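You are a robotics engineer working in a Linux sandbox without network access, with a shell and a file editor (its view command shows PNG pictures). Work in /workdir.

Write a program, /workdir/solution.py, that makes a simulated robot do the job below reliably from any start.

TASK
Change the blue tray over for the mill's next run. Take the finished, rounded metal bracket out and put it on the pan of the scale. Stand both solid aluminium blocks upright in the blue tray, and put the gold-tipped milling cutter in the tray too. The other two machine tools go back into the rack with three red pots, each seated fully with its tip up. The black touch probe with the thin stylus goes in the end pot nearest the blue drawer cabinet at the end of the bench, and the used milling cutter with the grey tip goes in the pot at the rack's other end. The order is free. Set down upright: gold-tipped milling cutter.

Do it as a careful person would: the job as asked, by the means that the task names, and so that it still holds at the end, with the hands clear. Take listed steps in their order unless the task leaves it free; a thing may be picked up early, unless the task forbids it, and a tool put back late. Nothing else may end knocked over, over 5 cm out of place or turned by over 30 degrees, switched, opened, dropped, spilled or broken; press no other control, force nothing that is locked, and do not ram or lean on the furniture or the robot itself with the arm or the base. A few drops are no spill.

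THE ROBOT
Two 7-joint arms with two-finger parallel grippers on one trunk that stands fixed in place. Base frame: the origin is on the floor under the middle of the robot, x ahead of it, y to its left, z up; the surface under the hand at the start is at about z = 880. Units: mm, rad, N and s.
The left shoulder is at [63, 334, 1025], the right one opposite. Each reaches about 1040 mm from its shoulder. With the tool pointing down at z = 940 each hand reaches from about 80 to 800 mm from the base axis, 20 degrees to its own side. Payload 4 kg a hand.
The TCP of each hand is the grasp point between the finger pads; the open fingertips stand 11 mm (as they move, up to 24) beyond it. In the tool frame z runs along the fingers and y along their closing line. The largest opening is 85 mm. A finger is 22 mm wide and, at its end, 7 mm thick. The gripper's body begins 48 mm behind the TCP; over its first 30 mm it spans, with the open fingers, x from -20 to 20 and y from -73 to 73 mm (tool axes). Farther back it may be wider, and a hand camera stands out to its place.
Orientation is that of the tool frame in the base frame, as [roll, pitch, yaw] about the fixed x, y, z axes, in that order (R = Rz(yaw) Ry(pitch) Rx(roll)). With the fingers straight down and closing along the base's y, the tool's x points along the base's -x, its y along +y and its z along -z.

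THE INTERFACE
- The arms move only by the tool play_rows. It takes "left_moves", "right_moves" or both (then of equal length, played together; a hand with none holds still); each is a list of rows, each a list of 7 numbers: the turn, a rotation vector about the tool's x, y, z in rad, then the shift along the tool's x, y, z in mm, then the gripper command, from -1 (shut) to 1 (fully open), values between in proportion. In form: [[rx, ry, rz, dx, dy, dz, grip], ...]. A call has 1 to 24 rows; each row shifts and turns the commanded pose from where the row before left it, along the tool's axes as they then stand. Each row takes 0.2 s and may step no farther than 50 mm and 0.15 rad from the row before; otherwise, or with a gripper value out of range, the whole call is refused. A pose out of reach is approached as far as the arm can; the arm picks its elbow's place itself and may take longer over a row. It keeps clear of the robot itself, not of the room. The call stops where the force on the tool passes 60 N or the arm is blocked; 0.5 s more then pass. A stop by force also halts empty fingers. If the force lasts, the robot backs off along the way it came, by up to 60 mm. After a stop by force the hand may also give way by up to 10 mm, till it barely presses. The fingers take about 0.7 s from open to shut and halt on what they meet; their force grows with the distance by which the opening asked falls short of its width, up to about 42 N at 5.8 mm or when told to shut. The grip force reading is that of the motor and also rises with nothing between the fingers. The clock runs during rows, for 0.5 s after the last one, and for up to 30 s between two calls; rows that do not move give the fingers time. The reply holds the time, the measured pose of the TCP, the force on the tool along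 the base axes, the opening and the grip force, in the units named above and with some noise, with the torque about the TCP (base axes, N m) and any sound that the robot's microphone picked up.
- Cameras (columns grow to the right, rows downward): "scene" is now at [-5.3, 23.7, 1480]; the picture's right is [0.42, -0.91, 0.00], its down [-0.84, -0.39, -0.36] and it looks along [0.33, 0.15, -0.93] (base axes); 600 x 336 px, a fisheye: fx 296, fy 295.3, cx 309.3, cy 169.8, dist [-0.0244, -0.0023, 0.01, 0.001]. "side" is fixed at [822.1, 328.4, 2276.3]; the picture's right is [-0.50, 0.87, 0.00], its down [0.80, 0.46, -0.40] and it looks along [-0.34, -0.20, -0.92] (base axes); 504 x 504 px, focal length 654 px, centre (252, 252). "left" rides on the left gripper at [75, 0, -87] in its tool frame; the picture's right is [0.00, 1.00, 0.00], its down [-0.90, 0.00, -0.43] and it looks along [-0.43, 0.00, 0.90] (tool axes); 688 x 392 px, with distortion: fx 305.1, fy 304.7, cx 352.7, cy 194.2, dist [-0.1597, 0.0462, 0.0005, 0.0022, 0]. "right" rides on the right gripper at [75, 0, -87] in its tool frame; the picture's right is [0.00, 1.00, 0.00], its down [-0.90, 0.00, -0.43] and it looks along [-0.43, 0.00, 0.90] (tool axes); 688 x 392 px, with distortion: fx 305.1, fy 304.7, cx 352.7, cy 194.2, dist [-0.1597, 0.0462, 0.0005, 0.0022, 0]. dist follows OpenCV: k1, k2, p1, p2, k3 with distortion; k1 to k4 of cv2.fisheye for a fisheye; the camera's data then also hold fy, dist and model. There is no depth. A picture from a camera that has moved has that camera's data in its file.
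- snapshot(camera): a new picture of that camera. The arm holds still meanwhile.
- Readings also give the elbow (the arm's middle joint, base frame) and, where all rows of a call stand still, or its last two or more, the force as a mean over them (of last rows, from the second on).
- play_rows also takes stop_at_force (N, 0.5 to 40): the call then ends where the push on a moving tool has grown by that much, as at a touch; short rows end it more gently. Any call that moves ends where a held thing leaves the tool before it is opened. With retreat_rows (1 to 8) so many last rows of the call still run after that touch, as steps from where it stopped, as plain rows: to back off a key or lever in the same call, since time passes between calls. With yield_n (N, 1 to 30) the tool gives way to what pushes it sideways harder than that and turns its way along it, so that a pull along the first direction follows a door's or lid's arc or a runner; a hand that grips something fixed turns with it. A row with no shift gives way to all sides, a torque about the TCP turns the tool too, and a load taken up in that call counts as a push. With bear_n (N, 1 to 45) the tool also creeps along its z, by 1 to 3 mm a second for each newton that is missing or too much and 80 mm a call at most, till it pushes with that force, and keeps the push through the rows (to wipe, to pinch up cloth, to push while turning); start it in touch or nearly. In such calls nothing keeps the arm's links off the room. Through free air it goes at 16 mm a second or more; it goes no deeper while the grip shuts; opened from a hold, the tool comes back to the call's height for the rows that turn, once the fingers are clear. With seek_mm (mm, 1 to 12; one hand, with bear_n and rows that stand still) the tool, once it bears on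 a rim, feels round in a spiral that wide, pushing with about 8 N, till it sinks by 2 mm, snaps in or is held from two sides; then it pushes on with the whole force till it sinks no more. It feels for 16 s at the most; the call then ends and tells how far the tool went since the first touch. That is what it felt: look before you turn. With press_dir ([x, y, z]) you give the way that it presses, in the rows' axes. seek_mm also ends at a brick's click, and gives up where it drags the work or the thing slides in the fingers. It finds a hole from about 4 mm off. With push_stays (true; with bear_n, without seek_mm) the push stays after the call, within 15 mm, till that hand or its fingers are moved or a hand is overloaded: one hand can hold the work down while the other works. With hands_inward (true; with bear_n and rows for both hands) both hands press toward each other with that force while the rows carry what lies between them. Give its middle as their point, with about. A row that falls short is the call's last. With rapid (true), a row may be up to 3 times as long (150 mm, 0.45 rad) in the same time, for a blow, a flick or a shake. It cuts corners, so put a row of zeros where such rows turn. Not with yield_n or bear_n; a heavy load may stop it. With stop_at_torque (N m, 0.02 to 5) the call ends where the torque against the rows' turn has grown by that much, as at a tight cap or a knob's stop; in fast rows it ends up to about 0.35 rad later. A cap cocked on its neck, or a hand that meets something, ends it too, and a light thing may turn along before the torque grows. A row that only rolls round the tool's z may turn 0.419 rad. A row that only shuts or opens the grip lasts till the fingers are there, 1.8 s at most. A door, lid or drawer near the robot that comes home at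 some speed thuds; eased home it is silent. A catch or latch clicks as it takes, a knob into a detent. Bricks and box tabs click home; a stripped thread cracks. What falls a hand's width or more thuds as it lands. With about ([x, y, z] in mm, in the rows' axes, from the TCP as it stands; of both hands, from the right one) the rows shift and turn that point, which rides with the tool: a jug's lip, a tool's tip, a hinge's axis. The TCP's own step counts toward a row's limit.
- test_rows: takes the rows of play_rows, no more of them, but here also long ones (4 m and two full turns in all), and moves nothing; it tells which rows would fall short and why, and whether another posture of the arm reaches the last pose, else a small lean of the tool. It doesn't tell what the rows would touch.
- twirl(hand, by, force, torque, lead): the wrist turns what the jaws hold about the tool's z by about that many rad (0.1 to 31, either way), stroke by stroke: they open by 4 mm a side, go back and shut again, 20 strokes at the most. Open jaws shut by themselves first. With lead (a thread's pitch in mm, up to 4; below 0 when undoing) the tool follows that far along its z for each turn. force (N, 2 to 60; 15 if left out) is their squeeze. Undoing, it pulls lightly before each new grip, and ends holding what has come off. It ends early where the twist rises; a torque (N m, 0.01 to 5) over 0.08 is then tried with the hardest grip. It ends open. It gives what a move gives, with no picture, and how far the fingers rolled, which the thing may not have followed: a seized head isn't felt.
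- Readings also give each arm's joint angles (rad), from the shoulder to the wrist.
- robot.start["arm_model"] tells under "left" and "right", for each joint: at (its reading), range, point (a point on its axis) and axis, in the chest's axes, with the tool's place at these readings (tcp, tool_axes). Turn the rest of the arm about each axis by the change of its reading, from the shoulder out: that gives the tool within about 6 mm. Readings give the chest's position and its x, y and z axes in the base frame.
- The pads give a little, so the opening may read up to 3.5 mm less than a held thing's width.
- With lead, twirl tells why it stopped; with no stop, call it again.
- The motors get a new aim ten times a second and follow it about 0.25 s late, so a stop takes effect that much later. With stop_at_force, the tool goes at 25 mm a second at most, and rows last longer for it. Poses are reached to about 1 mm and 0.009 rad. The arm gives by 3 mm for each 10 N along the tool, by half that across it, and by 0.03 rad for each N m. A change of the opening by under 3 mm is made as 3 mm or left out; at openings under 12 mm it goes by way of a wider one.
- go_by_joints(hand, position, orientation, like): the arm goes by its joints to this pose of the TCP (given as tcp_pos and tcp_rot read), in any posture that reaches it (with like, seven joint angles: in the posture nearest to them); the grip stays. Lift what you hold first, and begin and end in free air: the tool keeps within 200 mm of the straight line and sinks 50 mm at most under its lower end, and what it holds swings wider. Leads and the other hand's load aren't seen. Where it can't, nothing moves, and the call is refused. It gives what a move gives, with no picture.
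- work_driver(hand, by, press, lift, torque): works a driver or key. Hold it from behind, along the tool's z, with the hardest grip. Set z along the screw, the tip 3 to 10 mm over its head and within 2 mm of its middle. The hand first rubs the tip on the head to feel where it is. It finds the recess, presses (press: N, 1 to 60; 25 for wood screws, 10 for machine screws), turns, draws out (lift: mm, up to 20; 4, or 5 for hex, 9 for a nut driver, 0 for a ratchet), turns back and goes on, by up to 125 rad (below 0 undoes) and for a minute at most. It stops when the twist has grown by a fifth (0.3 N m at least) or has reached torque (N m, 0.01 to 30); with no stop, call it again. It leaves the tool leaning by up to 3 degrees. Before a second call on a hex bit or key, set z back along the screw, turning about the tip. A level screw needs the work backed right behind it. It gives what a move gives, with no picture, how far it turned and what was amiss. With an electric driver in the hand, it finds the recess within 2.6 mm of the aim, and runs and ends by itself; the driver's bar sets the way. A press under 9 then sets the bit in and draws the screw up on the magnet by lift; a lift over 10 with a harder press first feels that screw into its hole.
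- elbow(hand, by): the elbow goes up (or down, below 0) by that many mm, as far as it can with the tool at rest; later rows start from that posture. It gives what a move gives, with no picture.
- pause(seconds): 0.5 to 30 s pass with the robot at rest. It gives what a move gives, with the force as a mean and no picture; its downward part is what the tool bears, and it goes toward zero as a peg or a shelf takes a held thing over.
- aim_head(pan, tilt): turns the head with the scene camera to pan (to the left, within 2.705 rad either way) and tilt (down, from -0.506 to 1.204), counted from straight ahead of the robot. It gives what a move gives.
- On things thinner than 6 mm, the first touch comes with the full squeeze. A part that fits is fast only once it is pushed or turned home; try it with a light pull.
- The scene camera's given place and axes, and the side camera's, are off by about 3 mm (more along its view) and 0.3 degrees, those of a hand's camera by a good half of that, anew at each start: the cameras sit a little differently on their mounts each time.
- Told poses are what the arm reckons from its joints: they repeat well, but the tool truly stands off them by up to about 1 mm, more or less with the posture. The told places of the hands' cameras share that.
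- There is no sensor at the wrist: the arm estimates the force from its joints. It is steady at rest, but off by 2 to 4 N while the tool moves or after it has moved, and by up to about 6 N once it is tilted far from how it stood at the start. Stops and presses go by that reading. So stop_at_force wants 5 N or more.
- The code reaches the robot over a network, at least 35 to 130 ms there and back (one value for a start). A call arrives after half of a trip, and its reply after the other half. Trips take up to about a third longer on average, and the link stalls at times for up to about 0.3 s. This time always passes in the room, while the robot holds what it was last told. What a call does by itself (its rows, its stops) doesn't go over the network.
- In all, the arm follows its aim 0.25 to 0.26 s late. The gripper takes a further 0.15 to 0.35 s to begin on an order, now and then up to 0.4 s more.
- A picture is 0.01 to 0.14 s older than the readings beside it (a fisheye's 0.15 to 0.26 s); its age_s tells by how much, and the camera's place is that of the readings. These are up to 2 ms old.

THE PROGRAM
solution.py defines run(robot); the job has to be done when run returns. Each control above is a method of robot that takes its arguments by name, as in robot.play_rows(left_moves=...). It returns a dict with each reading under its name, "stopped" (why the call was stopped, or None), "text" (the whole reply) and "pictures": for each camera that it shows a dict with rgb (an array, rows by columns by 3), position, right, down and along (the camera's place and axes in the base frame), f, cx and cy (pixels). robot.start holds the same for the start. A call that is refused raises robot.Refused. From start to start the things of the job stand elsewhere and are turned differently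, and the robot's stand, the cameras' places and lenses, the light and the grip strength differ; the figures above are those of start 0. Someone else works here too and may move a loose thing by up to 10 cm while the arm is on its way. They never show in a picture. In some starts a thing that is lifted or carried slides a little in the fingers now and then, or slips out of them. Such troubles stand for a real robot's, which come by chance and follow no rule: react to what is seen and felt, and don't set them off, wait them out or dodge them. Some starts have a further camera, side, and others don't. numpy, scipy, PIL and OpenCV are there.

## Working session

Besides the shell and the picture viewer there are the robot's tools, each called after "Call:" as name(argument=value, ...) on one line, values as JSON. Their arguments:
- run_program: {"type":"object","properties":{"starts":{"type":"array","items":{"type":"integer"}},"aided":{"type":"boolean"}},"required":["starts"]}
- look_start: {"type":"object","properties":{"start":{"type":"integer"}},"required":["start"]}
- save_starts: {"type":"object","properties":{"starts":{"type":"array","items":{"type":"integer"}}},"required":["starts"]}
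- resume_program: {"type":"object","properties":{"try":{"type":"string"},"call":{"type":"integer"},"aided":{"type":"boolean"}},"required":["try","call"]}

Start 0 reads:
time: 0.0
left_tcp_pos: [354.5, 127.3, 1168.5]
left_tcp_rot: [-3.141, 0.002, -3.14]
left_force: [0.0, 0.0, 0.0]
left_torque: [0.0, 0.0, 0.0]
left_gripper_width: 85.1
left_grip_force: 0.0
left_joint angles: [0.59, 0.106, -0.012, 1.354, 0.002, 1.679, 2.539]
left_elbow: [100.1, 310.0, 1443.0]
right_tcp_pos: [374.0, -267.7, 1208.8]
right_tcp_rot: [3.14, 0.002, -3.138]
right_force: [0.0, 0.0, 0.0]
right_torque: [0.0, 0.0, 0.0]
right_gripper_width: 85.1
right_grip_force: 0.1
right_joint angles: [2.14, -0.449, 1.25, 1.33, 0.454, 1.923, 2.391]
right_elbow: [164.1, -474.0, 1407.1]
chest position: [0.0, -0.2, 1024.9]
chest axes: [[1.0, 0.0004, 0.0], [-0.0004, 1.0, 0.0], [0.0, 0.0, 1.0]]
head pan, tilt: [0.436, 1.201]
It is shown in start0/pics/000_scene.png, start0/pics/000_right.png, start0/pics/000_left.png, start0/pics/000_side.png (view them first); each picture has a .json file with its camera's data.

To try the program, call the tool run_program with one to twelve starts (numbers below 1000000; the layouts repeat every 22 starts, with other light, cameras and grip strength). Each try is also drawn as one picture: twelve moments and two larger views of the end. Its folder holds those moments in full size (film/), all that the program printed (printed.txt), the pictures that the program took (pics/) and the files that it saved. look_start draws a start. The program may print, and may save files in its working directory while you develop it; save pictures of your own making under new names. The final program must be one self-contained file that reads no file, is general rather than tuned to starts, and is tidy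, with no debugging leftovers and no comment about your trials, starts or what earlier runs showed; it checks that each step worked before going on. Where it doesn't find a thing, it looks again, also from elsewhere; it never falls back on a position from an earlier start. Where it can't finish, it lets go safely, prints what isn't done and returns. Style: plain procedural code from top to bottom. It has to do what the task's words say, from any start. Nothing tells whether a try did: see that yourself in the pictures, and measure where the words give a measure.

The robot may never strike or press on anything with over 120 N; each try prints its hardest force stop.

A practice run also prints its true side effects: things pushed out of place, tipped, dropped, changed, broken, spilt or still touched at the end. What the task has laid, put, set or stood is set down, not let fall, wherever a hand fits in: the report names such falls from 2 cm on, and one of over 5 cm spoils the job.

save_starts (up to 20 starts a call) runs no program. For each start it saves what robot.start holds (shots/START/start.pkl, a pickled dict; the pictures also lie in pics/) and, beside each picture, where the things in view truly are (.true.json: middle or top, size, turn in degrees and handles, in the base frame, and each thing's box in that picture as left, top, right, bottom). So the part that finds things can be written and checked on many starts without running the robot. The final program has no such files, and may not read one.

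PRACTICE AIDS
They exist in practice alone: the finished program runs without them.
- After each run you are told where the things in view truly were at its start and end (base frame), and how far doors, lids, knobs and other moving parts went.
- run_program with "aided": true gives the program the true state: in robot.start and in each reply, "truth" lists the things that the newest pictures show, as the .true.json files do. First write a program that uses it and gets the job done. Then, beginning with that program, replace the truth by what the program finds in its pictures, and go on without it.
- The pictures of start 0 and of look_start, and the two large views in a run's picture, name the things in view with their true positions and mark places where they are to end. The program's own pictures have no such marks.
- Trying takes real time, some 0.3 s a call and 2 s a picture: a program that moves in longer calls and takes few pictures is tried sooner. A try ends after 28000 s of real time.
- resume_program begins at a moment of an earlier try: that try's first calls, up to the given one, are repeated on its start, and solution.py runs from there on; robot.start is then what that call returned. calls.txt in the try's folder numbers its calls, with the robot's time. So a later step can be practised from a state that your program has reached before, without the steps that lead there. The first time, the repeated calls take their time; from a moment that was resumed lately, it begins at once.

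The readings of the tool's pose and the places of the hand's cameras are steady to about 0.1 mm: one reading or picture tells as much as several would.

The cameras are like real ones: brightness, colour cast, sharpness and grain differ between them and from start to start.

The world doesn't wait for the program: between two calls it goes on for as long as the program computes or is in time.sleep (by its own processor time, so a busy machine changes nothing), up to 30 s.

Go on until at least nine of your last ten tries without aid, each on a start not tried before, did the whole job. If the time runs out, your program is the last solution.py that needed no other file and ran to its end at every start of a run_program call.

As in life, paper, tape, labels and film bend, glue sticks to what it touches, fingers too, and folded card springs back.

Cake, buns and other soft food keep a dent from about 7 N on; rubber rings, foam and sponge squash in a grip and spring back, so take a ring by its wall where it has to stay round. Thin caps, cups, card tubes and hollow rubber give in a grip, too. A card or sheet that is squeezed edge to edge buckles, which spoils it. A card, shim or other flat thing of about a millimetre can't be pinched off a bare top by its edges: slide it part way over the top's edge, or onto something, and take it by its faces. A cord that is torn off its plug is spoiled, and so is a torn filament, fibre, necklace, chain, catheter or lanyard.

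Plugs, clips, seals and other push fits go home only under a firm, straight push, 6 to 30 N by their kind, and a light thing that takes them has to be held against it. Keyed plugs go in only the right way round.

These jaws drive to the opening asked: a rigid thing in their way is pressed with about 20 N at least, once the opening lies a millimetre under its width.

```bash
cd /workdir; ls -laR . | head -50; cat start0/pics/*.json; nproc; python3 -c "import cv2, numpy, scipy; print(cv2.__version__, numpy.__version__, scipy.__version__)"; pip list 2>/dev/null
```

```text
.:
total 16
drwxr-xr-x  4 agent agent 4096 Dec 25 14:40 .
drwxr-xr-x 22 root  root  4096 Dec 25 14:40 ..
drwxr-xr-x  2 agent agent 4096 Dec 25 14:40 pics
drwxr-xr-x  3 agent agent 4096 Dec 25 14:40 start0

./pics:
total 8
drwxr-xr-x 2 agent agent 4096 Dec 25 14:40 .
drwxr-xr-x 4 agent agent 4096 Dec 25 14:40 ..

./start0:
total 12
drwxr-xr-x 3 agent agent 4096 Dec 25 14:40 .
drwxr-xr-x 4 agent agent 4096 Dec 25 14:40 ..
drwxr-xr-x 2 agent agent 4096 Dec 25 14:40 pics

./start0/pics:
total 1488
drwxr-xr-x 2 agent agent   4096 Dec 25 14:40 .
drwxr-xr-x 3 agent agent   4096 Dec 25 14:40 ..
-rw-r--r-- 1 agent agent    269 Jan  1  1970 000_left.json
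-rw-r--r-- 1 agent agent 363503 Jan  1  1970 000_left.png
-rw-r--r-- 1 agent agent    272 Jan  1  1970 000_right.json
-rw-r--r-- 1 agent agent 385378 Jan  1  1970 000_right.png
-rw-r--r-- 1 agent agent    266 Jan  1  1970 000_scene.json
-rw-r--r-- 1 agent agent 320212 Jan  1  1970 000_scene.png
-rw-r--r-- 1 agent agent    196 Jan  1  1970 000_side.json
-rw-r--r-- 1 agent agent 419820 Jan  1  1970 000_side.png
{"position": [279.6, 127.6, 1255.8], "right": [-0.0033, 1.0, -0.0007], "down": [0.902, 0.0032, 0.4317], "along": [0.4318, 0.0008, -0.902], "f": 305.1, "cx": 352.7, "cy": 194.2, "fy": 304.7, "dist": [-0.1597, 0.0462, 0.0005, 0.0022, 0], "model": "radial", "age_s": 0.04}{"position": [299.4, -269.1, 1296.2], "right": [-0.0055, 1.0, 0.0015], "down": [0.9022, 0.0043, 0.4312], "along": [0.4312, 0.0038, -0.9022], "f": 305.1, "cx": 352.7, "cy": 194.2, "fy": 304.7, "dist": [-0.1597, 0.0462, 0.0005, 0.0022, 0], "model": "radial", "age_s": 0.041}{"position": [-5.3, 23.7, 1480.0], "right": [0.4235, -0.9059, 0.0], "down": [-0.8443, -0.3948, -0.3624], "along": [0.3283, 0.1535, -0.932], "f": 296.0, "cx": 309.3, "cy": 169.8, "fy": 295.3, "dist": [-0.0244, -0.0023, 0.01, 0.001], "model": "fisheye", "age_s": 0.17}{"position": [822.1, 328.4, 2276.3], "right": [-0.4964, 0.8681, 0.0], "down": [0.7972, 0.4558, -0.3957], "along": [-0.3435, -0.1964, -0.9184], "f": 653.6, "cx": 252.0, "cy": 252.0, "age_s": 0.028}2
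4.12.0 2.3.5 1.16.1
```

View /workdir/start0/pics/000_scene.png

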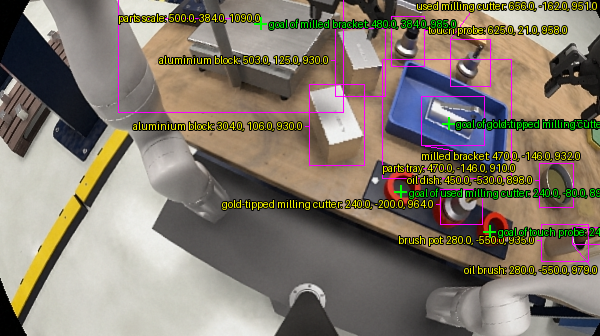

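View /workdir/start0/pics/000_right.png

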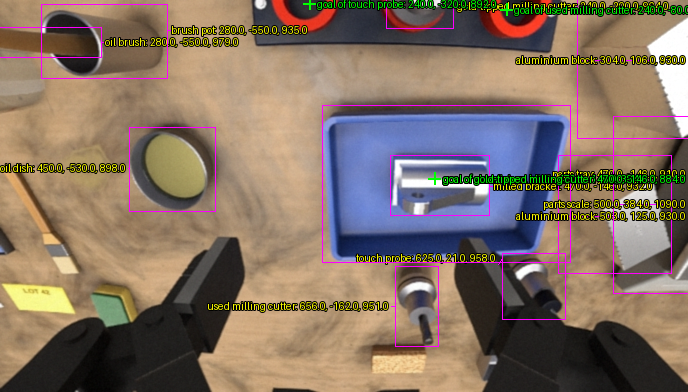

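View /workdir/start0/pics/000_left.png

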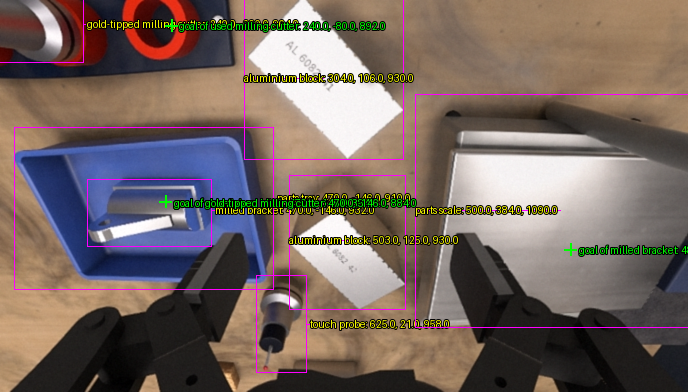

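View /workdir/start0/pics/000_side.png

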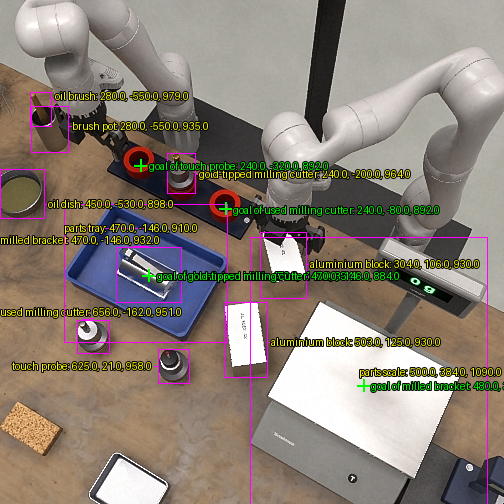

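Call:
save_starts(starts=[0,1,2,3,4,5,6,7,8,9,10,11,12,13,14,15,16,17,18,19])

```text
shots/0: start.pkl, pics/000_scene.true.json, pics/000_right.true.json, pics/000_left.true.json, pics/000_side.true.json
shots/1: start.pkl, pics/000_scene.true.json, pics/000_right.true.json, pics/000_left.true.json, pics/000_side.true.json
shots/2: start.pkl, pics/000_scene.true.json, pics/000_right.true.json, pics/000_left.true.json, pics/000_side.true.json
shots/3: start.pkl, pics/000_scene.true.json, pics/000_right.true.json, pics/000_left.true.json, pics/000_side.true.json
shots/4: start.pkl, pics/000_scene.true.json, pics/000_right.true.json, pics/000_left.true.json, pics/000_side.true.json
shots/5: start.pkl, pics/000_scene.true.json, pics/000_right.true.json, pics/000_left.true.json, pics/000_side.true.json
shots/6: start.pkl, pics/000_scene.true.json, pics/000_right.true.json, pics/000_left.true.json, pics/000_side.true.json
shots/7: start.pkl, pics/000_scene.true.json, pics/000_right.true.json, pics/000_left.true.json, pics/000_side.true.json
shots/8: start.pkl, pics/000_scene.true.json, pics/000_right.true.json, pics/000_left.true.json, pics/000_side.true.json
shots/9: start.pkl, pics/000_scene.true.json, pics/000_right.true.json, pics/000_left.true.json, pics/000_side.true.json
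shots/10: start.pkl, pics/000_scene.true.json, pics/000_right.true.json, pics/000_left.true.json, pics/000_side.true.json
shots/11: start.pkl, pics/000_scene.true.json, pics/000_right.true.json, pics/000_left.true.json, pics/000_side.true.json
shots/12: start.pkl, pics/000_scene.true.json, pics/000_right.true.json, pics/000_left.true.json, pics/000_side.true.json
shots/13: start.pkl, pics/000_scene.true.json, pics/000_right.true.json, pics/000_left.true.json, pics/000_side.true.json
shots/14: start.pkl, pics/000_scene.true.json, pics/000_right.true.json, pics/000_left.true.json, pics/000_side.true.json
shots/15: start.pkl, pics/000_scene.true.json, pics/000_right.true.json, pics/000_left.true.json, pics/000_side.true.json
shots/16: start.pkl, pics/000_scene.true.json, pics/000_right.true.json, pics/000_left.true.json, pics/000_side.true.json
shots/17: start.pkl, pics/000_scene.true.json, pics/000_right.true.json, pics/000_left.true.json, pics/000_side.true.json
shots/18: start.pkl, pics/000_scene.true.json, pics/000_right.true.json, pics/000_left.true.json, pics/000_side.true.json
shots/19: start.pkl, pics/000_scene.true.json, pics/000_right.true.json, pics/000_left.true.json, pics/000_side.true.json
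```

Call:
look_start(start=1)

```text
time: 0.0
left_tcp_pos: [339.5, 161.9, 1168.3]
left_tcp_rot: [-3.141, 0.0, -3.14]
left_force: [0.0, 0.0, 0.0]
left_torque: [0.0, 0.0, 0.0]
left_gripper_width: 85.2
left_grip_force: 0.1
left_joint angles: [0.271, 0.042, -0.283, 1.428, 0.012, 1.674, 2.588]
left_elbow: [77.0, 331.0, 1444.9]
right_tcp_pos: [355.2, -123.9, 1168.3]
right_tcp_rot: [3.14, 0.002, -3.14]
right_force: [0.0, 0.0, 0.0]
right_torque: [0.0, 0.0, 0.0]
right_gripper_width: 85.2
right_grip_force: 0.1
right_joint angles: [0.564, 0.113, -0.049, 1.346, 0.005, 1.681, 2.531]
right_elbow: [103.1, -309.1, 1442.9]
chest position: [0.1, 0.0, 1024.9]
chest axes: [[1.0, 0.0004, 0.0], [-0.0004, 1.0, 0.0], [0.0, 0.0, 1.0]]
head pan, tilt: [0.368, 1.201]
pictures: runs/002_start1/pics/000_scene.png, runs/002_start1/pics/000_right.png, runs/002_start1/pics/000_left.png, runs/002_start1/pics/000_side.png
```

Call:
save_starts(starts=[20,21,22,23,24,25,26,27,28,29,30,31,32,33,34,35,36,37,38,39])

```text
shots/20: start.pkl, pics/000_scene.true.json, pics/000_right.true.json, pics/000_left.true.json, pics/000_side.true.json
shots/21: start.pkl, pics/000_scene.true.json, pics/000_right.true.json, pics/000_left.true.json, pics/000_side.true.json
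shots/22: start.pkl, pics/000_scene.true.json, pics/000_right.true.json, pics/000_left.true.json, pics/000_side.true.json
shots/23: start.pkl, pics/000_scene.true.json, pics/000_right.true.json, pics/000_left.true.json, pics/000_side.true.json
shots/24: start.pkl, pics/000_scene.true.json, pics/000_right.true.json, pics/000_left.true.json, pics/000_side.true.json
shots/25: start.pkl, pics/000_scene.true.json, pics/000_right.true.json, pics/000_left.true.json, pics/000_side.true.json
shots/26: start.pkl, pics/000_scene.true.json, pics/000_right.true.json, pics/000_left.true.json, pics/000_side.true.json
shots/27: start.pkl, pics/000_scene.true.json, pics/000_right.true.json, pics/000_left.true.json, pics/000_side.true.json
shots/28: start.pkl, pics/000_scene.true.json, pics/000_right.true.json, pics/000_left.true.json, pics/000_side.true.json
shots/29: start.pkl, pics/000_scene.true.json, pics/000_right.true.json, pics/000_left.true.json, pics/000_side.true.json
shots/30: start.pkl, pics/000_scene.true.json, pics/000_right.true.json, pics/000_left.true.json, pics/000_side.true.json
shots/31: start.pkl, pics/000_scene.true.json, pics/000_right.true.json, pics/000_left.true.json, pics/000_side.true.json
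shots/32: start.pkl, pics/000_scene.true.json, pics/000_right.true.json, pics/000_left.true.json, pics/000_side.true.json
shots/33: start.pkl, pics/000_scene.true.json, pics/000_right.true.json, pics/000_left.true.json, pics/000_side.true.json
shots/34: start.pkl, pics/000_scene.true.json, pics/000_right.true.json, pics/000_left.true.json, pics/000_side.true.json
shots/35: start.pkl, pics/000_scene.true.json, pics/000_right.true.json, pics/000_left.true.json, pics/000_side.true.json
shots/36: start.pkl, pics/000_scene.true.json, pics/000_right.true.json, pics/000_left.true.json, pics/000_side.true.json
shots/37: start.pkl, pics/000_scene.true.json, pics/000_right.true.json, pics/000_left.true.json, pics/000_side.true.json
shots/38: start.pkl, pics/000_scene.true.json, pics/000_right.true.json, pics/000_left.true.json, pics/000_side.true.json
shots/39: start.pkl, pics/000_scene.true.json, pics/000_right.true.json, pics/000_left.true.json, pics/000_side.true.json
```

```bash
cd /workdir; ls shots/0 shots/0/pics; cat shots/0/pics/000_side.true.json; echo; python3 -c "
import pickle
s=pickle.load(open('shots/0/start.pkl','rb'))
for k,v in s.items():
    if k=='pictures':
        for c,p in v.items(): print(c,{a:(b if a!='rgb' else b.shape) for a,b in p.items()})
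    else: print(k,':',v)
"
```

```text
shots/0:
pics
start.pkl

shots/0/pics:
000_left.json
000_left.png
000_left.true.json
000_right.json
000_right.png
000_right.true.json
000_scene.json
000_scene.png
000_scene.true.json
000_side.json
000_side.png
000_side.true.json
{"time_s": 0.0, "things": [{"name": "milled bracket", "centre": [470.0, -146.0, 932.0], "size": [128.0, 69.0, 97.0], "yaw": 90.0, "tilt": 0, "foot_top_z": [884.0, 981.0], "box": [116, 247, 181, 302]}, {"name": "parts scale pan", "top": [480.0, 384.0, 985.0], "size": [296.0, 220.0], "yaw": 90.0}, {"name": "aluminium block", "centre": [304.0, 106.0, 930.0], "size": [130.0, 70.0, 100.0], "yaw": 43.0, "tilt": 0, "foot_top_z": [880.0, 980.0], "box": [260, 232, 306, 298]}, {"name": "parts tray", "top": [470.0, -146.0, 884.0], "size": [292.0, 192.0], "yaw": 92.0}, {"name": "aluminium block", "centre": [503.0, 125.0, 930.0], "size": [130.0, 70.0, 100.0], "yaw": 38.0, "tilt": 0, "foot_top_z": [880.0, 980.0], "box": [224, 302, 267, 377]}, {"name": "used milling cutter", "centre": [656.0, -162.0, 951.0], "size": [63.0, 63.0, 142.0], "yaw": -65.0, "tilt": 0, "foot_top_z": [880.0, 1022.0], "box": [77, 320, 109, 353]}, {"name": "right tool rack pot", "top": [240.0, -80.0, 892.0], "size": [49.0, 49.0], "yaw": 90.0}, {"name": "touch probe", "centre": [625.0, 21.0, 958.0], "size": [63.0, 63.0, 156.0], "yaw": -171.0, "tilt": 0, "foot_top_z": [880.0, 1036.0], "box": [158, 349, 189, 383]}, {"name": "left tool rack pot", "top": [240.0, -320.0, 892.0], "size": [49.0, 49.0], "yaw": 90.0}, {"name": "gold-tipped milling cutter", "centre": [240.0, -200.0, 964.0], "size": [63.0, 63.0, 142.0], "yaw": 90.0, "tilt": 0, "foot_top_z": [893.0, 1035.0], "box": [167, 153, 195, 193]}, {"name": "parts tray", "centre": [470.0, -146.0, 910.0], "size":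 [300.0, 200.0, 60.0], "yaw": 92.0, "tilt": 0, "foot_top_z": [880.0, 940.0], "box": [64, 204, 227, 342]}, {"name": "parts scale", "centre": [500.0, 384.0, 1090.0], "size": [320.0, 360.0, 420.0], "yaw": 90.0, "tilt": 0, "foot_top_z": [880.0, 1300.0], "box": [250, 237, 487, 504]}, {"name": "oil brush", "centre": [280.0, -550.0, 979.0], "size": [22.0, 22.0, 190.0], "yaw": 90.0, "tilt": 0, "foot_top_z": [884.0, 1074.0], "box": [30, 92, 51, 126]}, {"name": "brush pot", "centre": [280.0, -550.0, 935.0], "size": [60.0, 60.0, 110.0], "yaw": 90.0, "tilt": 0, "foot_top_z": [880.0, 990.0], "box": [31, 106, 68, 152]}, {"name": "oil dish", "centre": [450.0, -530.0, 898.0], "size": [120.0, 117.0, 35.0], "yaw": 90.0, "tilt": 0, "foot_top_z": [880.0, 915.0], "box": [0, 169, 44, 218]}]}
stopped : None
text : time: 0.0
left_tcp_pos: [354.5, 127.3, 1168.5]
left_tcp_rot: [-3.141, 0.002, -3.14]
left_force: [0.0, 0.0, 0.0]
left_torque: [0.0, 0.0, 0.0]
left_gripper_width: 85.1
left_grip_force: 0.0
left_joint angles: [0.59, 0.106, -0.012, 1.354, 0.002, 1.679, 2.539]
left_elbow: [100.1, 310.0, 1443.0]
right_tcp_pos: [374.0, -267.7, 1208.8]
right_tcp_rot: [3.14, 0.002, -3.138]
right_force: [0.0, 0.0, 0.0]
right_torque: [0.0, 0.0, 0.0]
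right_gripper_width: 85.1
right_grip_force: 0.1
right_joint angles: [2.14, -0.449, 1.25, 1.33, 0.454, 1.923, 2.391]
right_elbow: [164.1, -474.0, 1407.1]
chest position: [0.0, -0.2, 1024.9]
chest axes: [[1.0, 0.0004, 0.0], [-0.0004, 1.0, 0.0], [0.0, 0.0, 1.0]]
head pan, tilt: [0.436, 1.201]
time : 0.0
left_tcp_pos : [354.5, 127.3, 1168.5]
left_tcp_rot : [-3.141, 0.002, -3.14]
left_force : [0.0, 0.0, 0.0]
left_torque : [0.0, 0.0, 0.0]
left_gripper_width : 85.1
left_grip_force : 0.0
left_joint angles : [0.59, 0.106, -0.012, 1.354, 0.002, 1.679, 2.539]
left_elbow : [100.1, 310.0, 1443.0]
right_tcp_pos : [374.0, -267.7, 1208.8]
right_tcp_rot : [3.14, 0.002, -3.138]
right_force : [0.0, 0.0, 0.0]
right_torque : [0.0, 0.0, 0.0]
right_gripper_width : 85.1
right_grip_force : 0.1
right_joint angles : [2.14, -0.449, 1.25, 1.33, 0.454, 1.923, 2.391]
right_elbow : [164.1, -474.0, 1407.1]
chest position : [0.0, -0.2, 1024.9]
chest axes : [[1.0, 0.0004, 0.0], [-0.0004, 1.0, 0.0], [0.0, 0.0, 1.0]]
head pan, tilt : [0.436, 1.201]
scene {'position': array([  -5.3,   23.7, 1480. ]), 'right': array([ 0.4235, -0.9059,  0.    ]), 'down': array([-0.8443, -0.3948, -0.3624]), 'along': array([ 0.3283,  0.1535, -0.932 ]), 'f': 296.0, 'cx': 309.3, 'cy': 169.8, 'fy': 295.3, 'dist': array([-0.0244, -0.0023,  0.01  ,  0.001 ]), 'model': 'fisheye', 'age_s': 0.17, 'rgb': (336, 600, 3)}
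right {'position': array([ 299.4, -269.1, 1296.2]), 'right': array([-0.0055,  1.    ,  0.0015]), 'down': array([0.9022, 0.0043, 0.4312]), 'along': array([ 0.4312,  0.0038, -0.9022]), 'f': 305.1, 'cx': 352.7, 'cy': 194.2, 'fy': 304.7, 'dist': array([-0.1597,  0.0462,  0.0005,  0.0022,  0.    ]), 'model': 'radial', 'age_s': 0.041, 'rgb': (392, 688, 3)}
left {'position': array([ 279.6,  127.6, 1255.8]), 'right': array([-3.3e-03,  1.0e+00, -7.0e-04]), 'down': array([0.902 , 0.0032, 0.4317]), 'along': array([ 4.318e-01,  8.000e-04, -9.020e-01]), 'f': 305.1, 'cx': 352.7, 'cy': 194.2, 'fy': 304.7, 'dist': array([-0.1597,  0.0462,  0.0005,  0.0022,  0.    ]), 'model': 'radial', 'age_s': 0.04, 'rgb': (392, 688, 3)}
side {'position': array([ 822.1,  328.4, 2276.3]), 'right': array([-0.4964,  0.8681,  0.    ]), 'down': array([ 0.7972,  0.4558, -0.3957]), 'along': array([-0.3435, -0.1964, -0.9184]), 'f': 653.6, 'cx': 252.0, 'cy': 252.0, 'age_s': 0.028, 'rgb': (504, 504, 3)}
arm_model : {'left': {'at': [0.5894, 0.10594, -0.01152, 1.35472, 0.00175, 1.67866, 2.54015], 'range': [[-3.05433, 3.05433], [-2.19911, 2.19911], [-3.05433, 3.05433], [0.03491, 2.53073], [-3.05433, 3.05433], [-2.04204, 2.04204], [-3.05433, 3.05433]], 'point': [[60.0, 330.0, -128.4], [63.0, 334.5, 0.0], [85.0, 327.4, 209.2], [99.9, 309.8, 418.4], [267.2, 187.4, 441.3], [354.0, 127.8, 453.0], [354.2, 127.5, 285.5]], 'axis': [[0.0, 0.0, -1.0], [0.5558, 0.8313, 0.0], [0.0879, -0.0588, 0.9944], [0.5652, 0.8249, -0.0012], [0.82, -0.5617, 0.1099], [0.5651, 0.825, 0.0005], [0.0021, -0.0008, -1.0]], 'slides': [False, False, False, False, False, False, False], 'tcp': [354.5, 127.4, 143.5], 'tool_axes': [[-1.0, -0.0009, -0.0021], [-0.0009, 1.0, -0.0008], [0.0021, -0.0008, -1.0]]}, 'right': {'at': [2.13942, -0.44838, 1.25018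, 1.32977, 0.45413, 1.92388, 2.39093], 'range': [[-3.05433, 3.05433], [-2.19911, 2.19911], [-3.05433, 3.05433], [0.03491, 2.53073], [-3.05433, 3.05433], [-2.04204, 2.04204], [-3.05433, 3.05433]], 'point': [[60.0, -330.0, -128.4], [64.5, -327.1, 0.0], [119.0, -400.5, 189.6], [163.5, -473.9, 381.8], [301.4, -336.6, 456.9], [373.7, -268.6, 493.7], [373.8, -268.2, 326.3]], 'axis': [[0.0, 0.0, 1.0], [-0.8427, -0.5384, 0.0], [-0.2334, 0.3653, -0.9012], [-0.7261, 0.551, 0.4114], [-0.6838, -0.6415, -0.3477], [-0.6842, 0.7293, 0.0], [-0.0016, -0.0014, 1.0]], 'slides': [False, False, False, False, False, False, False], 'tcp': [374.0, -268.0, 184.2], 'tool_axes': [[-1.0, -0.0028, -0.0016], [-0.0028, 1.0, 0.0014], [0.0016, 0.0014, -1.0]]}}
```

```bash
cd /workdir; cat > /tmp/lay.py <<'E'
import json,glob,pickle
for s in range(40):
    th={}
    for f in glob.glob(f'shots/{s}/pics/*.true.json'):
        for t in json.load(open(f))['things']:
            k=(t['name'],tuple(t.get('centre',t.get('top'))), 'c' if 'centre' in t else 't')
            th[k]=t
    st=pickle.load(open(f'shots/{s}/start.pkl','rb'))
    print('==',s,list(st['pictures']),st['left_tcp_pos'],st['right_tcp_pos'],st['head pan, tilt'],st['chest position'])
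    if s>23: continue
    for k in sorted(th):
        t=th[k]
        if k[0] in('oil brush',) : continue
        if k[0]=='parts tray' and k[2]=='t': continue
        print('   ',k[0],k[1],t['size'],t['yaw'],t.get('foot_top_z',''))
E
python3 /tmp/lay.py
```

```text
== 0 ['scene', 'right', 'left', 'side'] [354.5, 127.3, 1168.5] [374.0, -267.7, 1208.8] [0.436, 1.201] [0.0, -0.2, 1024.9]
    aluminium block (304.0, 106.0, 930.0) [130.0, 70.0, 100.0] 43.0 [880.0, 980.0]
    aluminium block (503.0, 125.0, 930.0) [130.0, 70.0, 100.0] 38.0 [880.0, 980.0]
    brush pot (280.0, -550.0, 935.0) [60.0, 60.0, 110.0] 90.0 [880.0, 990.0]
    gold-tipped milling cutter (240.0, -200.0, 964.0) [63.0, 63.0, 142.0] 90.0 [893.0, 1035.0]
    left tool rack pot (240.0, -320.0, 892.0) [49.0, 49.0] 90.0 
    milled bracket (470.0, -146.0, 932.0) [128.0, 69.0, 97.0] 90.0 [884.0, 981.0]
    oil dish (450.0, -530.0, 898.0) [120.0, 117.0, 35.0] 90.0 [880.0, 915.0]
    parts scale (500.0, 384.0, 1090.0) [320.0, 360.0, 420.0] 90.0 [880.0, 1300.0]
    parts scale pan (480.0, 384.0, 985.0) [296.0, 220.0] 90.0 
    parts tray (470.0, -146.0, 910.0) [300.0, 200.0, 60.0] 92.0 [880.0, 940.0]
    right tool rack pot (240.0, -80.0, 892.0) [49.0, 49.0] 90.0 
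    touch probe (625.0, 21.0, 958.0) [63.0, 63.0, 156.0] -171.0 [880.0, 1036.0]
    used milling cutter (656.0, -162.0, 951.0) [63.0, 63.0, 142.0] -65.0 [880.0, 1022.0]
== 1 ['scene', 'right', 'left', 'side'] [339.5, 161.9, 1168.3] [355.2, -123.9, 1168.3] [0.368, 1.201] [0.1, 0.0, 1024.9]
    aluminium block (214.0, 128.0, 930.0) [130.0, 70.0, 100.0] -85.0 [880.0, 980.0]
    aluminium block (456.0, 148.0, 930.0) [130.0, 70.0, 100.0] 0.0 [880.0, 980.0]
    gold-tipped milling cutter (240.0, -150.0, 964.0) [63.0, 63.0, 142.0] 90.0 [893.0, 1035.0]
    left tool rack pot (240.0, -270.0, 892.0) [49.0, 49.0] 90.0 
    milled bracket (470.0, -83.0, 932.0) [128.0, 69.0, 97.0] 90.0 [884.0, 981.0]
    parts scale (500.0, 447.0, 1090.0) [320.0, 360.0, 420.0] 90.0 [880.0, 1300.0]
    parts scale pan (480.0, 447.0, 985.0) [296.0, 220.0] 90.0 
    parts tray (470.0, -83.0, 910.0) [300.0, 200.0, 60.0] 92.0 [880.0, 940.0]
    right tool rack pot (240.0, -30.0, 892.0) [49.0, 49.0] 90.0 
    touch probe (634.0, 192.0, 958.0) [63.0, 63.0, 156.0] 151.0 [880.0, 1036.0]
    used milling cutter (704.0, -9.0, 951.0) [63.0, 63.0, 142.0] 100.0 [880.0, 1022.0]
== 2 ['scene', 'right', 'left', 'side'] [367.2, 81.6, 1168.4] [334.8, -171.5, 1238.6] [0.091, 1.063] [0.0, 0.1, 1024.7]
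    aluminium block (418.0, 55.0, 930.0) [130.0, 70.0, 100.0] 3.0 [880.0, 980.0]
    aluminium block (563.0, 125.0, 930.0) [130.0, 70.0, 100.0] 64.0 [880.0, 980.0]
    gold-tipped milling cutter (340.0, -200.0, 964.0) [63.0, 63.0, 142.0] 90.0 [893.0, 1035.0]
    left tool rack pot (340.0, -320.0, 892.0) [49.0, 49.0] 90.0 
    milled bracket (570.0, -148.0, 932.0) [128.0, 69.0, 97.0] 90.0 [884.0, 981.0]
    parts scale (600.0, 382.0, 1090.0) [320.0, 360.0, 420.0] 90.0 [880.0, 1300.0]
    parts scale pan (580.0, 382.0, 985.0) [296.0, 220.0] 90.0 
    parts tray (570.0, -148.0, 910.0) [300.0, 200.0, 60.0] 92.0 [880.0, 940.0]
    right tool rack pot (340.0, -80.0, 892.0) [49.0, 49.0] 90.0 
    touch probe (703.0, 94.0, 958.0) [63.0, 63.0, 156.0] -50.0 [880.0, 1036.0]
    used milling cutter (745.0, -133.0, 951.0) [63.0, 63.0, 142.0] 123.0 [880.0, 1022.0]
== 3 ['scene', 'right', 'left', 'side'] [323.4, 193.1, 1240.1] [368.3, -78.7, 1168.3] [0.145, 0.693] [0.0, 0.1, 1024.9]
    aluminium block (289.0, 268.0, 930.0) [130.0, 70.0, 100.0] -32.0 [880.0, 980.0]
    aluminium block (446.0, 236.0, 930.0) [130.0, 70.0, 100.0] 94.0 [880.0, 980.0]
    gold-tipped milling cutter (240.0, -100.0, 964.0) [63.0, 63.0, 142.0] 90.0 [893.0, 1035.0]
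    left tool rack pot (240.0, -220.0, 892.0) [49.0, 49.0] 90.0 
    milled bracket (470.0, 2.0, 932.0) [128.0, 69.0, 97.0] 90.0 [884.0, 981.0]
    parts scale pan (480.0, 532.0, 985.0) [296.0, 220.0] 90.0 
    parts tray (470.0, 2.0, 910.0) [300.0, 200.0, 60.0] 92.0 [880.0, 940.0]
    right tool rack pot (240.0, 20.0, 892.0) [49.0, 49.0] 90.0 
    touch probe (550.0, 254.0, 958.0) [63.0, 63.0, 156.0] -143.0 [880.0, 1036.0]
    used milling cutter (694.0, 55.0, 951.0) [63.0, 63.0, 142.0] -5.0 [880.0, 1022.0]
== 4 ['scene', 'right', 'left', 'side'] [350.1, 137.0, 1167.8] [308.7, -576.5, 1168.2] [-0.148, 0.489] [0.1, 0.0, 1024.8]
    aluminium block (418.0, 216.0, 930.0) [130.0, 70.0, 100.0] 137.0 [880.0, 980.0]
    aluminium block (567.0, 76.0, 930.0) [130.0, 70.0, 100.0] -19.0 [880.0, 980.0]
    brush pot (430.0, -500.0, 935.0) [60.0, 60.0, 110.0] 90.0 [880.0, 990.0]
    coolant concentrate bottle (460.0, -910.0, 974.0) [72.0, 72.0, 188.0] 90.0 [880.0, 1068.0]
    gold-tipped milling cutter (390.0, -150.0, 964.0) [63.0, 63.0, 142.0] 90.0 [893.0, 1035.0]
    left tool rack pot (390.0, -270.0, 892.0) [49.0, 49.0] 90.0 
    lid (460.0, -910.0, 1063.0) [38.0, 38.0, 16.0] 90.0 [1055.0, 1071.0]
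    measuring jug (450.0, -700.0, 952.0) [173.0, 120.0, 145.0] 110.0 [880.0, 1025.0]
    milled bracket (660.0, -150.0, 932.0) [128.0, 69.0, 97.0] 90.0 [884.0, 981.0]
    oil dish (600.0, -480.0, 898.0) [120.0, 117.0, 35.0] 90.0 [880.0, 915.0]
    parts scale pan (670.0, 380.0, 985.0) [296.0, 220.0] 90.0 
    right tool rack pot (390.0, -30.0, 892.0) [49.0, 49.0] 90.0 
    touch probe (716.0, 137.0, 958.0) [63.0, 63.0, 156.0] 82.0 [880.0, 1036.0]
    used milling cutter (826.0, -80.0, 951.0) [63.0, 63.0, 142.0] 43.0 [880.0, 1022.0]
== 5 ['scene', 'right', 'left', 'side'] [407.6, 212.4, 1168.2] [373.6, -335.2, 1168.0] [0.12, 0.787] [0.1, 0.2, 1024.7]
    aluminium block (240.0, 239.0, 930.0) [130.0, 70.0, 100.0] 119.0 [880.0, 980.0]
    aluminium block (372.0, 53.0, 930.0) [130.0, 70.0, 100.0] -76.0 [880.0, 980.0]
    brush pot (280.0, -450.0, 935.0) [60.0, 60.0, 110.0] 90.0 [880.0, 990.0]
    gold-tipped milling cutter (240.0, -100.0, 964.0) [63.0, 63.0, 142.0] 90.0 [893.0, 1035.0]
    left tool rack pot (240.0, -220.0, 892.0) [49.0, 49.0] 90.0 
    measuring jug (300.0, -650.0, 952.0) [173.0, 120.0, 145.0] 110.0 [880.0, 1025.0]
    milled bracket (572.0, -100.0, 932.0) [128.0, 69.0, 97.0] 90.0 [884.0, 981.0]
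    oil dish (450.0, -430.0, 898.0) [120.0, 117.0, 35.0] 90.0 [880.0, 915.0]
    parts scale (602.0, 430.0, 1090.0) [320.0, 360.0, 420.0] 90.0 [880.0, 1300.0]
    parts scale pan (582.0, 430.0, 985.0) [296.0, 220.0] 90.0 
    parts tray (572.0, -100.0, 910.0) [300.0, 200.0, 60.0] 92.0 [880.0, 940.0]
    right tool rack pot (240.0, 20.0, 892.0) [49.0, 49.0] 90.0 
    touch probe (637.0, 146.0, 958.0) [63.0, 63.0, 156.0] -170.0 [880.0, 1036.0]
    used milling cutter (737.0, 4.0, 951.0) [63.0, 63.0, 142.0] -99.0 [880.0, 1022.0]
== 6 ['scene', 'right', 'left', 'side'] [413.4, 201.6, 1167.9] [353.7, -128.1, 1168.0] [0.113, 0.719] [-0.0, 0.0, 1024.7]
    aluminium block (279.0, 76.0, 930.0) [130.0, 70.0, 100.0] 90.0 [880.0, 980.0]
    aluminium block (468.0, 117.0, 930.0) [130.0, 70.0, 100.0] 0.0 [880.0, 980.0]
    gold-tipped milling cutter (240.0, -200.0, 964.0) [63.0, 63.0, 142.0] 90.0 [893.0, 1035.0]
    left tool rack pot (240.0, -320.0, 892.0) [49.0, 49.0] 90.0 
    milled bracket (470.0, -113.0, 932.0) [128.0, 69.0, 97.0] 90.0 [884.0, 981.0]
    parts scale (500.0, 417.0, 1090.0) [320.0, 360.0, 420.0] 90.0 [880.0, 1300.0]
    parts scale pan (480.0, 417.0, 985.0) [296.0, 220.0] 90.0 Traceback (most recent call last):
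  File "/tmp/lay.py", line 15, in <module>
    print('   ',k[0],k[1],t['size'],t['yaw'],t.get('foot_top_z',''))
                          ~^^^^^^^^
KeyError: 'size'
```

```bash
cd /workdir; cat > /tmp/lay.py <<'E'
import json,glob,pickle
for s in range(40):
    th={}
    for f in glob.glob(f'shots/{s}/pics/*.true.json'):
        for t in json.load(open(f))['things']:
            k=(t['name'],tuple(t.get('centre',t.get('top',[0]))), 'c' if 'centre' in t else 't')
            th[k]=t
    st=pickle.load(open(f'shots/{s}/start.pkl','rb'))
    print('==',s,len(st['pictures']),st['left_tcp_pos'],st['right_tcp_pos'],st['head pan, tilt'])
    if s>23 or s<6: continue
    out=[]
    for k in sorted(th):
        t=th[k]
        if k[0] in('oil brush','parts scale','right tool rack pot','left tool rack pot','lid') : continue
        if k[0]=='parts tray' and k[2]=='t': continue
        if 'size' not in t: out.append(str(t)); continue
        out.append(f"{k[0][:14]} {[int(x) for x in k[1][:2]]} {int(t['yaw'])}")
    print('    '+'; '.join(out))
E
python3 /tmp/lay.py
```

```text
== 0 4 [354.5, 127.3, 1168.5] [374.0, -267.7, 1208.8] [0.436, 1.201]
== 1 4 [339.5, 161.9, 1168.3] [355.2, -123.9, 1168.3] [0.368, 1.201]
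== 2 4 [367.2, 81.6, 1168.4] [334.8, -171.5, 1238.6] [0.091, 1.063]
== 3 4 [323.4, 193.1, 1240.1] [368.3, -78.7, 1168.3] [0.145, 0.693]
== 4 4 [350.1, 137.0, 1167.8] [308.7, -576.5, 1168.2] [-0.148, 0.489]
== 5 4 [407.6, 212.4, 1168.2] [373.6, -335.2, 1168.0] [0.12, 0.787]
== 6 4 [413.4, 201.6, 1167.9] [353.7, -128.1, 1168.0] [0.113, 0.719]
    aluminium bloc [279, 76] 90; aluminium bloc [468, 117] 0; gold-tipped mi [240, -200] 90; milled bracket [470, -113] 90; parts scale pa [480, 417] 90; {'name': 'parts scale tare button', 'centre': [643.0, 477.0, 944.0], 'handles': [[644.0, 477.0, 946.0]], 'moves': 'slides', 'axis': [-0.51, 0.0, -0.86], 'now': -0.0, 'shut_open': [0.0, 2.0], 'box': [534, 288, 548, 294]}; parts tray [470, -113] 92; touch probe [616, 122] -11; used milling c [642, -17] -171
== 7 4 [341.9, 307.6, 1200.6] [370.2, -66.0, 1168.2] [0.564, 1.112]
    aluminium bloc [319, 251] 136; aluminium bloc [503, 271] -97; brush pot [330, -400] 90; gold-tipped mi [290, -50] 90; milled bracket [520, 26] 90; oil dish [500, -380] 90; parts scale pa [530, 556] 90; parts tray [520, 26] 92; touch probe [608, 324] 89; used milling c [740, 33] 71
== 8 4 [350.2, 138.5, 1167.7] [410.4, -206.9, 1167.7] [0.019, 0.789]
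    aluminium bloc [245, 97] -131; aluminium bloc [365, 145] 90; brush pot [280, -550] 90; gold-tipped mi [240, -200] 90; milled bracket [470, -141] 90; oil dish [450, -530] 90; parts scale pa [480, 389] 90; parts tray [470, -141] 92; touch probe [534, 86] 178; used milling c [718, -130] -179
== 9 4 [364.9, 92.4, 1168.2] [335.2, -170.9, 1214.3] [0.089, 0.885]
    aluminium bloc [244, 156] 43; aluminium bloc [440, 94] 168; gold-tipped mi [240, -200] 90; milled bracket [513, -200] 90; parts scale pa [523, 330] 90; parts tray [513, -200] 92; touch probe [599, 100] -119; used milling c [670, -74] 3
== 10 4 [353.8, 127.6, 1167.8] [405.3, -217.0, 1167.6] [-0.063, 0.688]
    aluminium bloc [329, 115] 90; aluminium bloc [563, 116] -83; brush pot [430, -500] 90; gold-tipped mi [390, -150] 90; milled bracket [544, -150] 90; oil dish [600, -480] 90; parts scale pa [554, 380] 90; parts tray [545, -150] 92; touch probe [691, 139] -21; used milling c [855, -1] -45
== 11 4 [350.7, 135.3, 1168.0] [346.2, -147.6, 1208.5] [0.293, 1.037]
    aluminium bloc [234, 305] 99; aluminium bloc [449, 167] 81; gold-tipped mi [240, -150] 90; milled bracket [470, -118] 90; parts scale pa [480, 412] 90; parts tray [470, -118] 92; touch probe [682, 155] 69; used milling c [740, -66] 77
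== 12 4 [346.8, 145.3, 1167.7] [359.3, -110.9, 1195.0] [-0.01, 1.112]
    aluminium bloc [317, 166] 133; aluminium bloc [329, -21] -88; brush pot [280, -450] 90; gold-tipped mi [240, -100] 90; milled bracket [507, -100] 90; parts scale pa [517, 430] 90; parts tray [507, -100] 92; touch probe [660, 124] 46; used milling c [727, -6] -27
== 13 4 [456.2, 58.8, 1168.3] [362.1, -284.0, 1167.7] [-0.195, 1.131]
    aluminium bloc [336, 109] -56; aluminium bloc [544, -7] -145; brush pot [330, -600] 90; gold-tipped mi [290, -250] 90; milled bracket [574, -250] 90; oil dish [500, -580] 90; parts scale pa [584, 280] 90; parts tray [574, -250] 92; touch probe [744, 53] 124; used milling c [764, -119] -105
== 14 4 [363.5, 99.9, 1168.0] [327.0, -185.6, 1221.7] [-0.251, 0.794]
    aluminium bloc [421, 115] 91; aluminium bloc [563, 37] 85; gold-tipped mi [390, -200] 90; milled bracket [675, -200] 90; parts scale pa [685, 330] 90; touch probe [853, -45] -139; used milling c [906, -171] -116
== 15 4 [347.3, 144.3, 1167.3] [339.7, -162.0, 1167.0] [0.049, 1.114]
    aluminium bloc [255, 115] 90; aluminium bloc [425, 115] 90; brush pot [280, -500] 90; gold-tipped mi [240, -150] 90; milled bracket [470, -150] 90; oil dish [450, -480] 90; parts scale pa [480, 380] 90; parts tray [470, -150] 92; touch probe [605, 115] 90; used milling c [650, -100] 90
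== 16 4 [346.9, 301.6, 1197.2] [458.0, -45.2, 1168.0] [0.559, 0.684]
    aluminium bloc [291, 416] 124; aluminium bloc [499, 242] 27; gold-tipped mi [240, -50] 90; milled bracket [527, -50] 90; oil dish [450, -380] 90; parts scale pa [537, 480] 90; parts tray [527, -50] 92; touch probe [671, 275] 179; used milling c [755, 21] 103
== 17 4 [357.6, 117.6, 1167.9] [314.9, -206.3, 1241.1] [-0.012, 0.791]
    aluminium bloc [290, 139] 43; aluminium bloc [454, 65] -179; gold-tipped mi [290, -200] 90; milled bracket [567, -200] 90; parts scale pa [577, 330] 90; parts tray [567, -200] 92; touch probe [641, 62] 169; used milling c [753, -130] -178
== 18 4 [398.0, 230.1, 1168.4] [359.2, -111.3, 1168.2] [0.08, 0.679]
    aluminium bloc [249, 231] -73; aluminium bloc [407, 169] -172; brush pot [280, -450] 90; gold-tipped mi [240, -100] 90; milled bracket [522, -100] 90; oil dish [450, -430] 90; parts scale pa [532, 430] 90; parts tray [522, -100] 92; touch probe [630, 146] -62; used milling c [701, 28] -180
== 19 4 [327.8, 185.1, 1191.4] [373.5, -335.6, 1190.6] [0.276, 0.77]
    aluminium bloc [223, 323] 84; aluminium bloc [373, 195] 35; brush pot [280, -500] 90; gold-tipped mi [240, -150] 90; measuring jug [300, -700] 110; milled bracket [470, -49] 90; oil dish [450, -480] 90; parts scale pa [480, 481] 90; parts tray [470, -49] 92; touch probe [650, 139] 35; used milling c [737, -49] -13
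== 20 4 [377.6, 263.7, 1167.9] [365.1, -92.6, 1168.1] [0.429, 1.059]
    aluminium bloc [235, 359] 89; aluminium bloc [361, 216] -100; brush pot [280, -450] 90; gold-tipped mi [240, -100] 90; milled bracket [470, -47] 90; oil dish [450, -430] 90; parts scale pa [480, 483] 90; {'name': 'parts scale tare button', 'centre': [644.0, 543.0, 944.0], 'handles': [[644.0, 543.0, 946.0]], 'moves': 'slides', 'axis': [-0.51, 0.0, -0.86], 'now': -0.0, 'shut_open': [0.0, 2.0]}; parts tray [470, -47] 92; touch probe [557, 238] -65; used milling c [663, 75] -20
== 21 4 [368.5, 74.2, 1206.9] [320.0, -198.9, 1240.7] [-0.234, 0.965]
    aluminium bloc [436, -170] 87; aluminium bloc [541, 24] -48; gold-tipped mi [290, -250] 90; milled bracket [601, -250] 90; parts scale pa [611, 280] 90; parts tray [601, -250] 92; touch probe [794, -44] 61; used milling c [813, -213] -29
== 22 4 [370.6, 65.1, 1168.1] [314.3, -205.9, 1204.4] [-0.037, 1.065]
    aluminium bloc [304, 106] 43; aluminium bloc [503, 125] 38; brush pot [280, -550] 90; gold-tipped mi [240, -200] 90; milled bracket [470, -146] 90; parts scale pa [480, 384] 90; parts tray [470, -146] 92; touch probe [625, 21] -171; used milling c [656, -162] -65
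== 23 4 [342.7, 155.1, 1167.9] [363.9, -95.6, 1167.8] [0.375, 1.169]
    aluminium bloc [214, 128] -85; aluminium bloc [456, 148] 0; gold-tipped mi [240, -150] 90; milled bracket [470, -83] 90; parts scale pa [480, 447] 90; parts tray [470, -83] 92; touch probe [634, 192] 151; used milling c [704, -9] 100
== 24 4 [358.3, 114.8, 1167.8] [397.9, -230.9, 1168.0] [-0.072, 0.775]
== 25 4 [377.0, 263.2, 1167.8] [371.9, -56.1, 1168.1] [0.469, 1.131]
== 26 4 [339.9, 160.7, 1197.3] [308.8, -576.1, 1191.5] [-0.009, 0.494]
== 27 4 [345.5, 149.8, 1167.5] [373.4, -334.9, 1167.8] [-0.003, 0.724]
== 28 4 [348.5, 141.8, 1167.9] [394.0, -236.2, 1168.0] [0.234, 0.81]
== 29 4 [367.9, 275.8, 1168.1] [370.1, -63.9, 1201.0] [0.304, 0.66]
== 30 4 [365.8, 86.4, 1194.0] [343.6, -154.0, 1168.3] [0.061, 0.908]
== 31 4 [365.6, 88.2, 1167.7] [395.0, -235.7, 1168.5] [0.143, 1.201]
== 32 4 [358.4, 114.0, 1167.6] [348.0, -142.8, 1202.8] [0.405, 0.831]
== 33 4 [343.4, 154.0, 1168.0] [337.4, -166.2, 1215.9] [0.227, 0.654]
== 34 4 [346.7, 145.5, 1167.6] [347.8, -142.5, 1196.2] [0.14, 1.187]
== 35 4 [367.6, 80.8, 1168.2] [396.5, -233.0, 1168.4] [0.169, 0.803]
== 36 4 [371.1, 60.2, 1167.8] [373.3, -268.1, 1168.0] [0.171, 0.937]
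== 37 4 [339.2, 162.7, 1224.3] [322.1, -194.2, 1233.5] [0.194, 0.885]
== 38 4 [283.7, 247.1, 1244.5] [362.9, -98.5, 1168.0] [0.443, 0.956]
== 39 4 [363.4, 96.8, 1167.8] [322.8, -194.6, 1228.6] [-0.045, 0.979]
```

```bash
cd /workdir; mkdir -p /tmp/v; cat > /tmp/mont.py <<'E'
import cv2,numpy as np,sys
def mont(files,cols,out,scale=1,labels=None):
    ims=[cv2.imread(f) if isinstance(f,str) else f for f in files]
    h=max(i.shape[0] for i in ims); w=max(i.shape[1] for i in ims)
    rows=(len(ims)+cols-1)//cols
    M=np.zeros((rows*h,cols*w,3),np.uint8)
    for k,i in enumerate(ims):
        i=i.copy()
        if labels: cv2.putText(i,str(labels[k]),(4,16),0,0.55,(0,255,255),2)
        M[k//cols*h:k//cols*h+i.shape[0],k%cols*w:k%cols*w+i.shape[1]]=i
    if scale!=1: M=cv2.resize(M,None,fx=scale,fy=scale,interpolation=cv2.INTER_CUBIC if scale>1 else cv2.INTER_AREA)
    cv2.imwrite(out,M)
if __name__=='__main__':
    mont([f'shots/{s}/pics/000_side.png' for s in range(12)],4,'/tmp/v/side0.png',labels=range(12))
    mont([f'shots/{s}/pics/000_scene.png' for s in range(12)],3,'/tmp/v/scene0.png',labels=range(12))
E
python3 /tmp/mont.py
```

```text
(no output)
```

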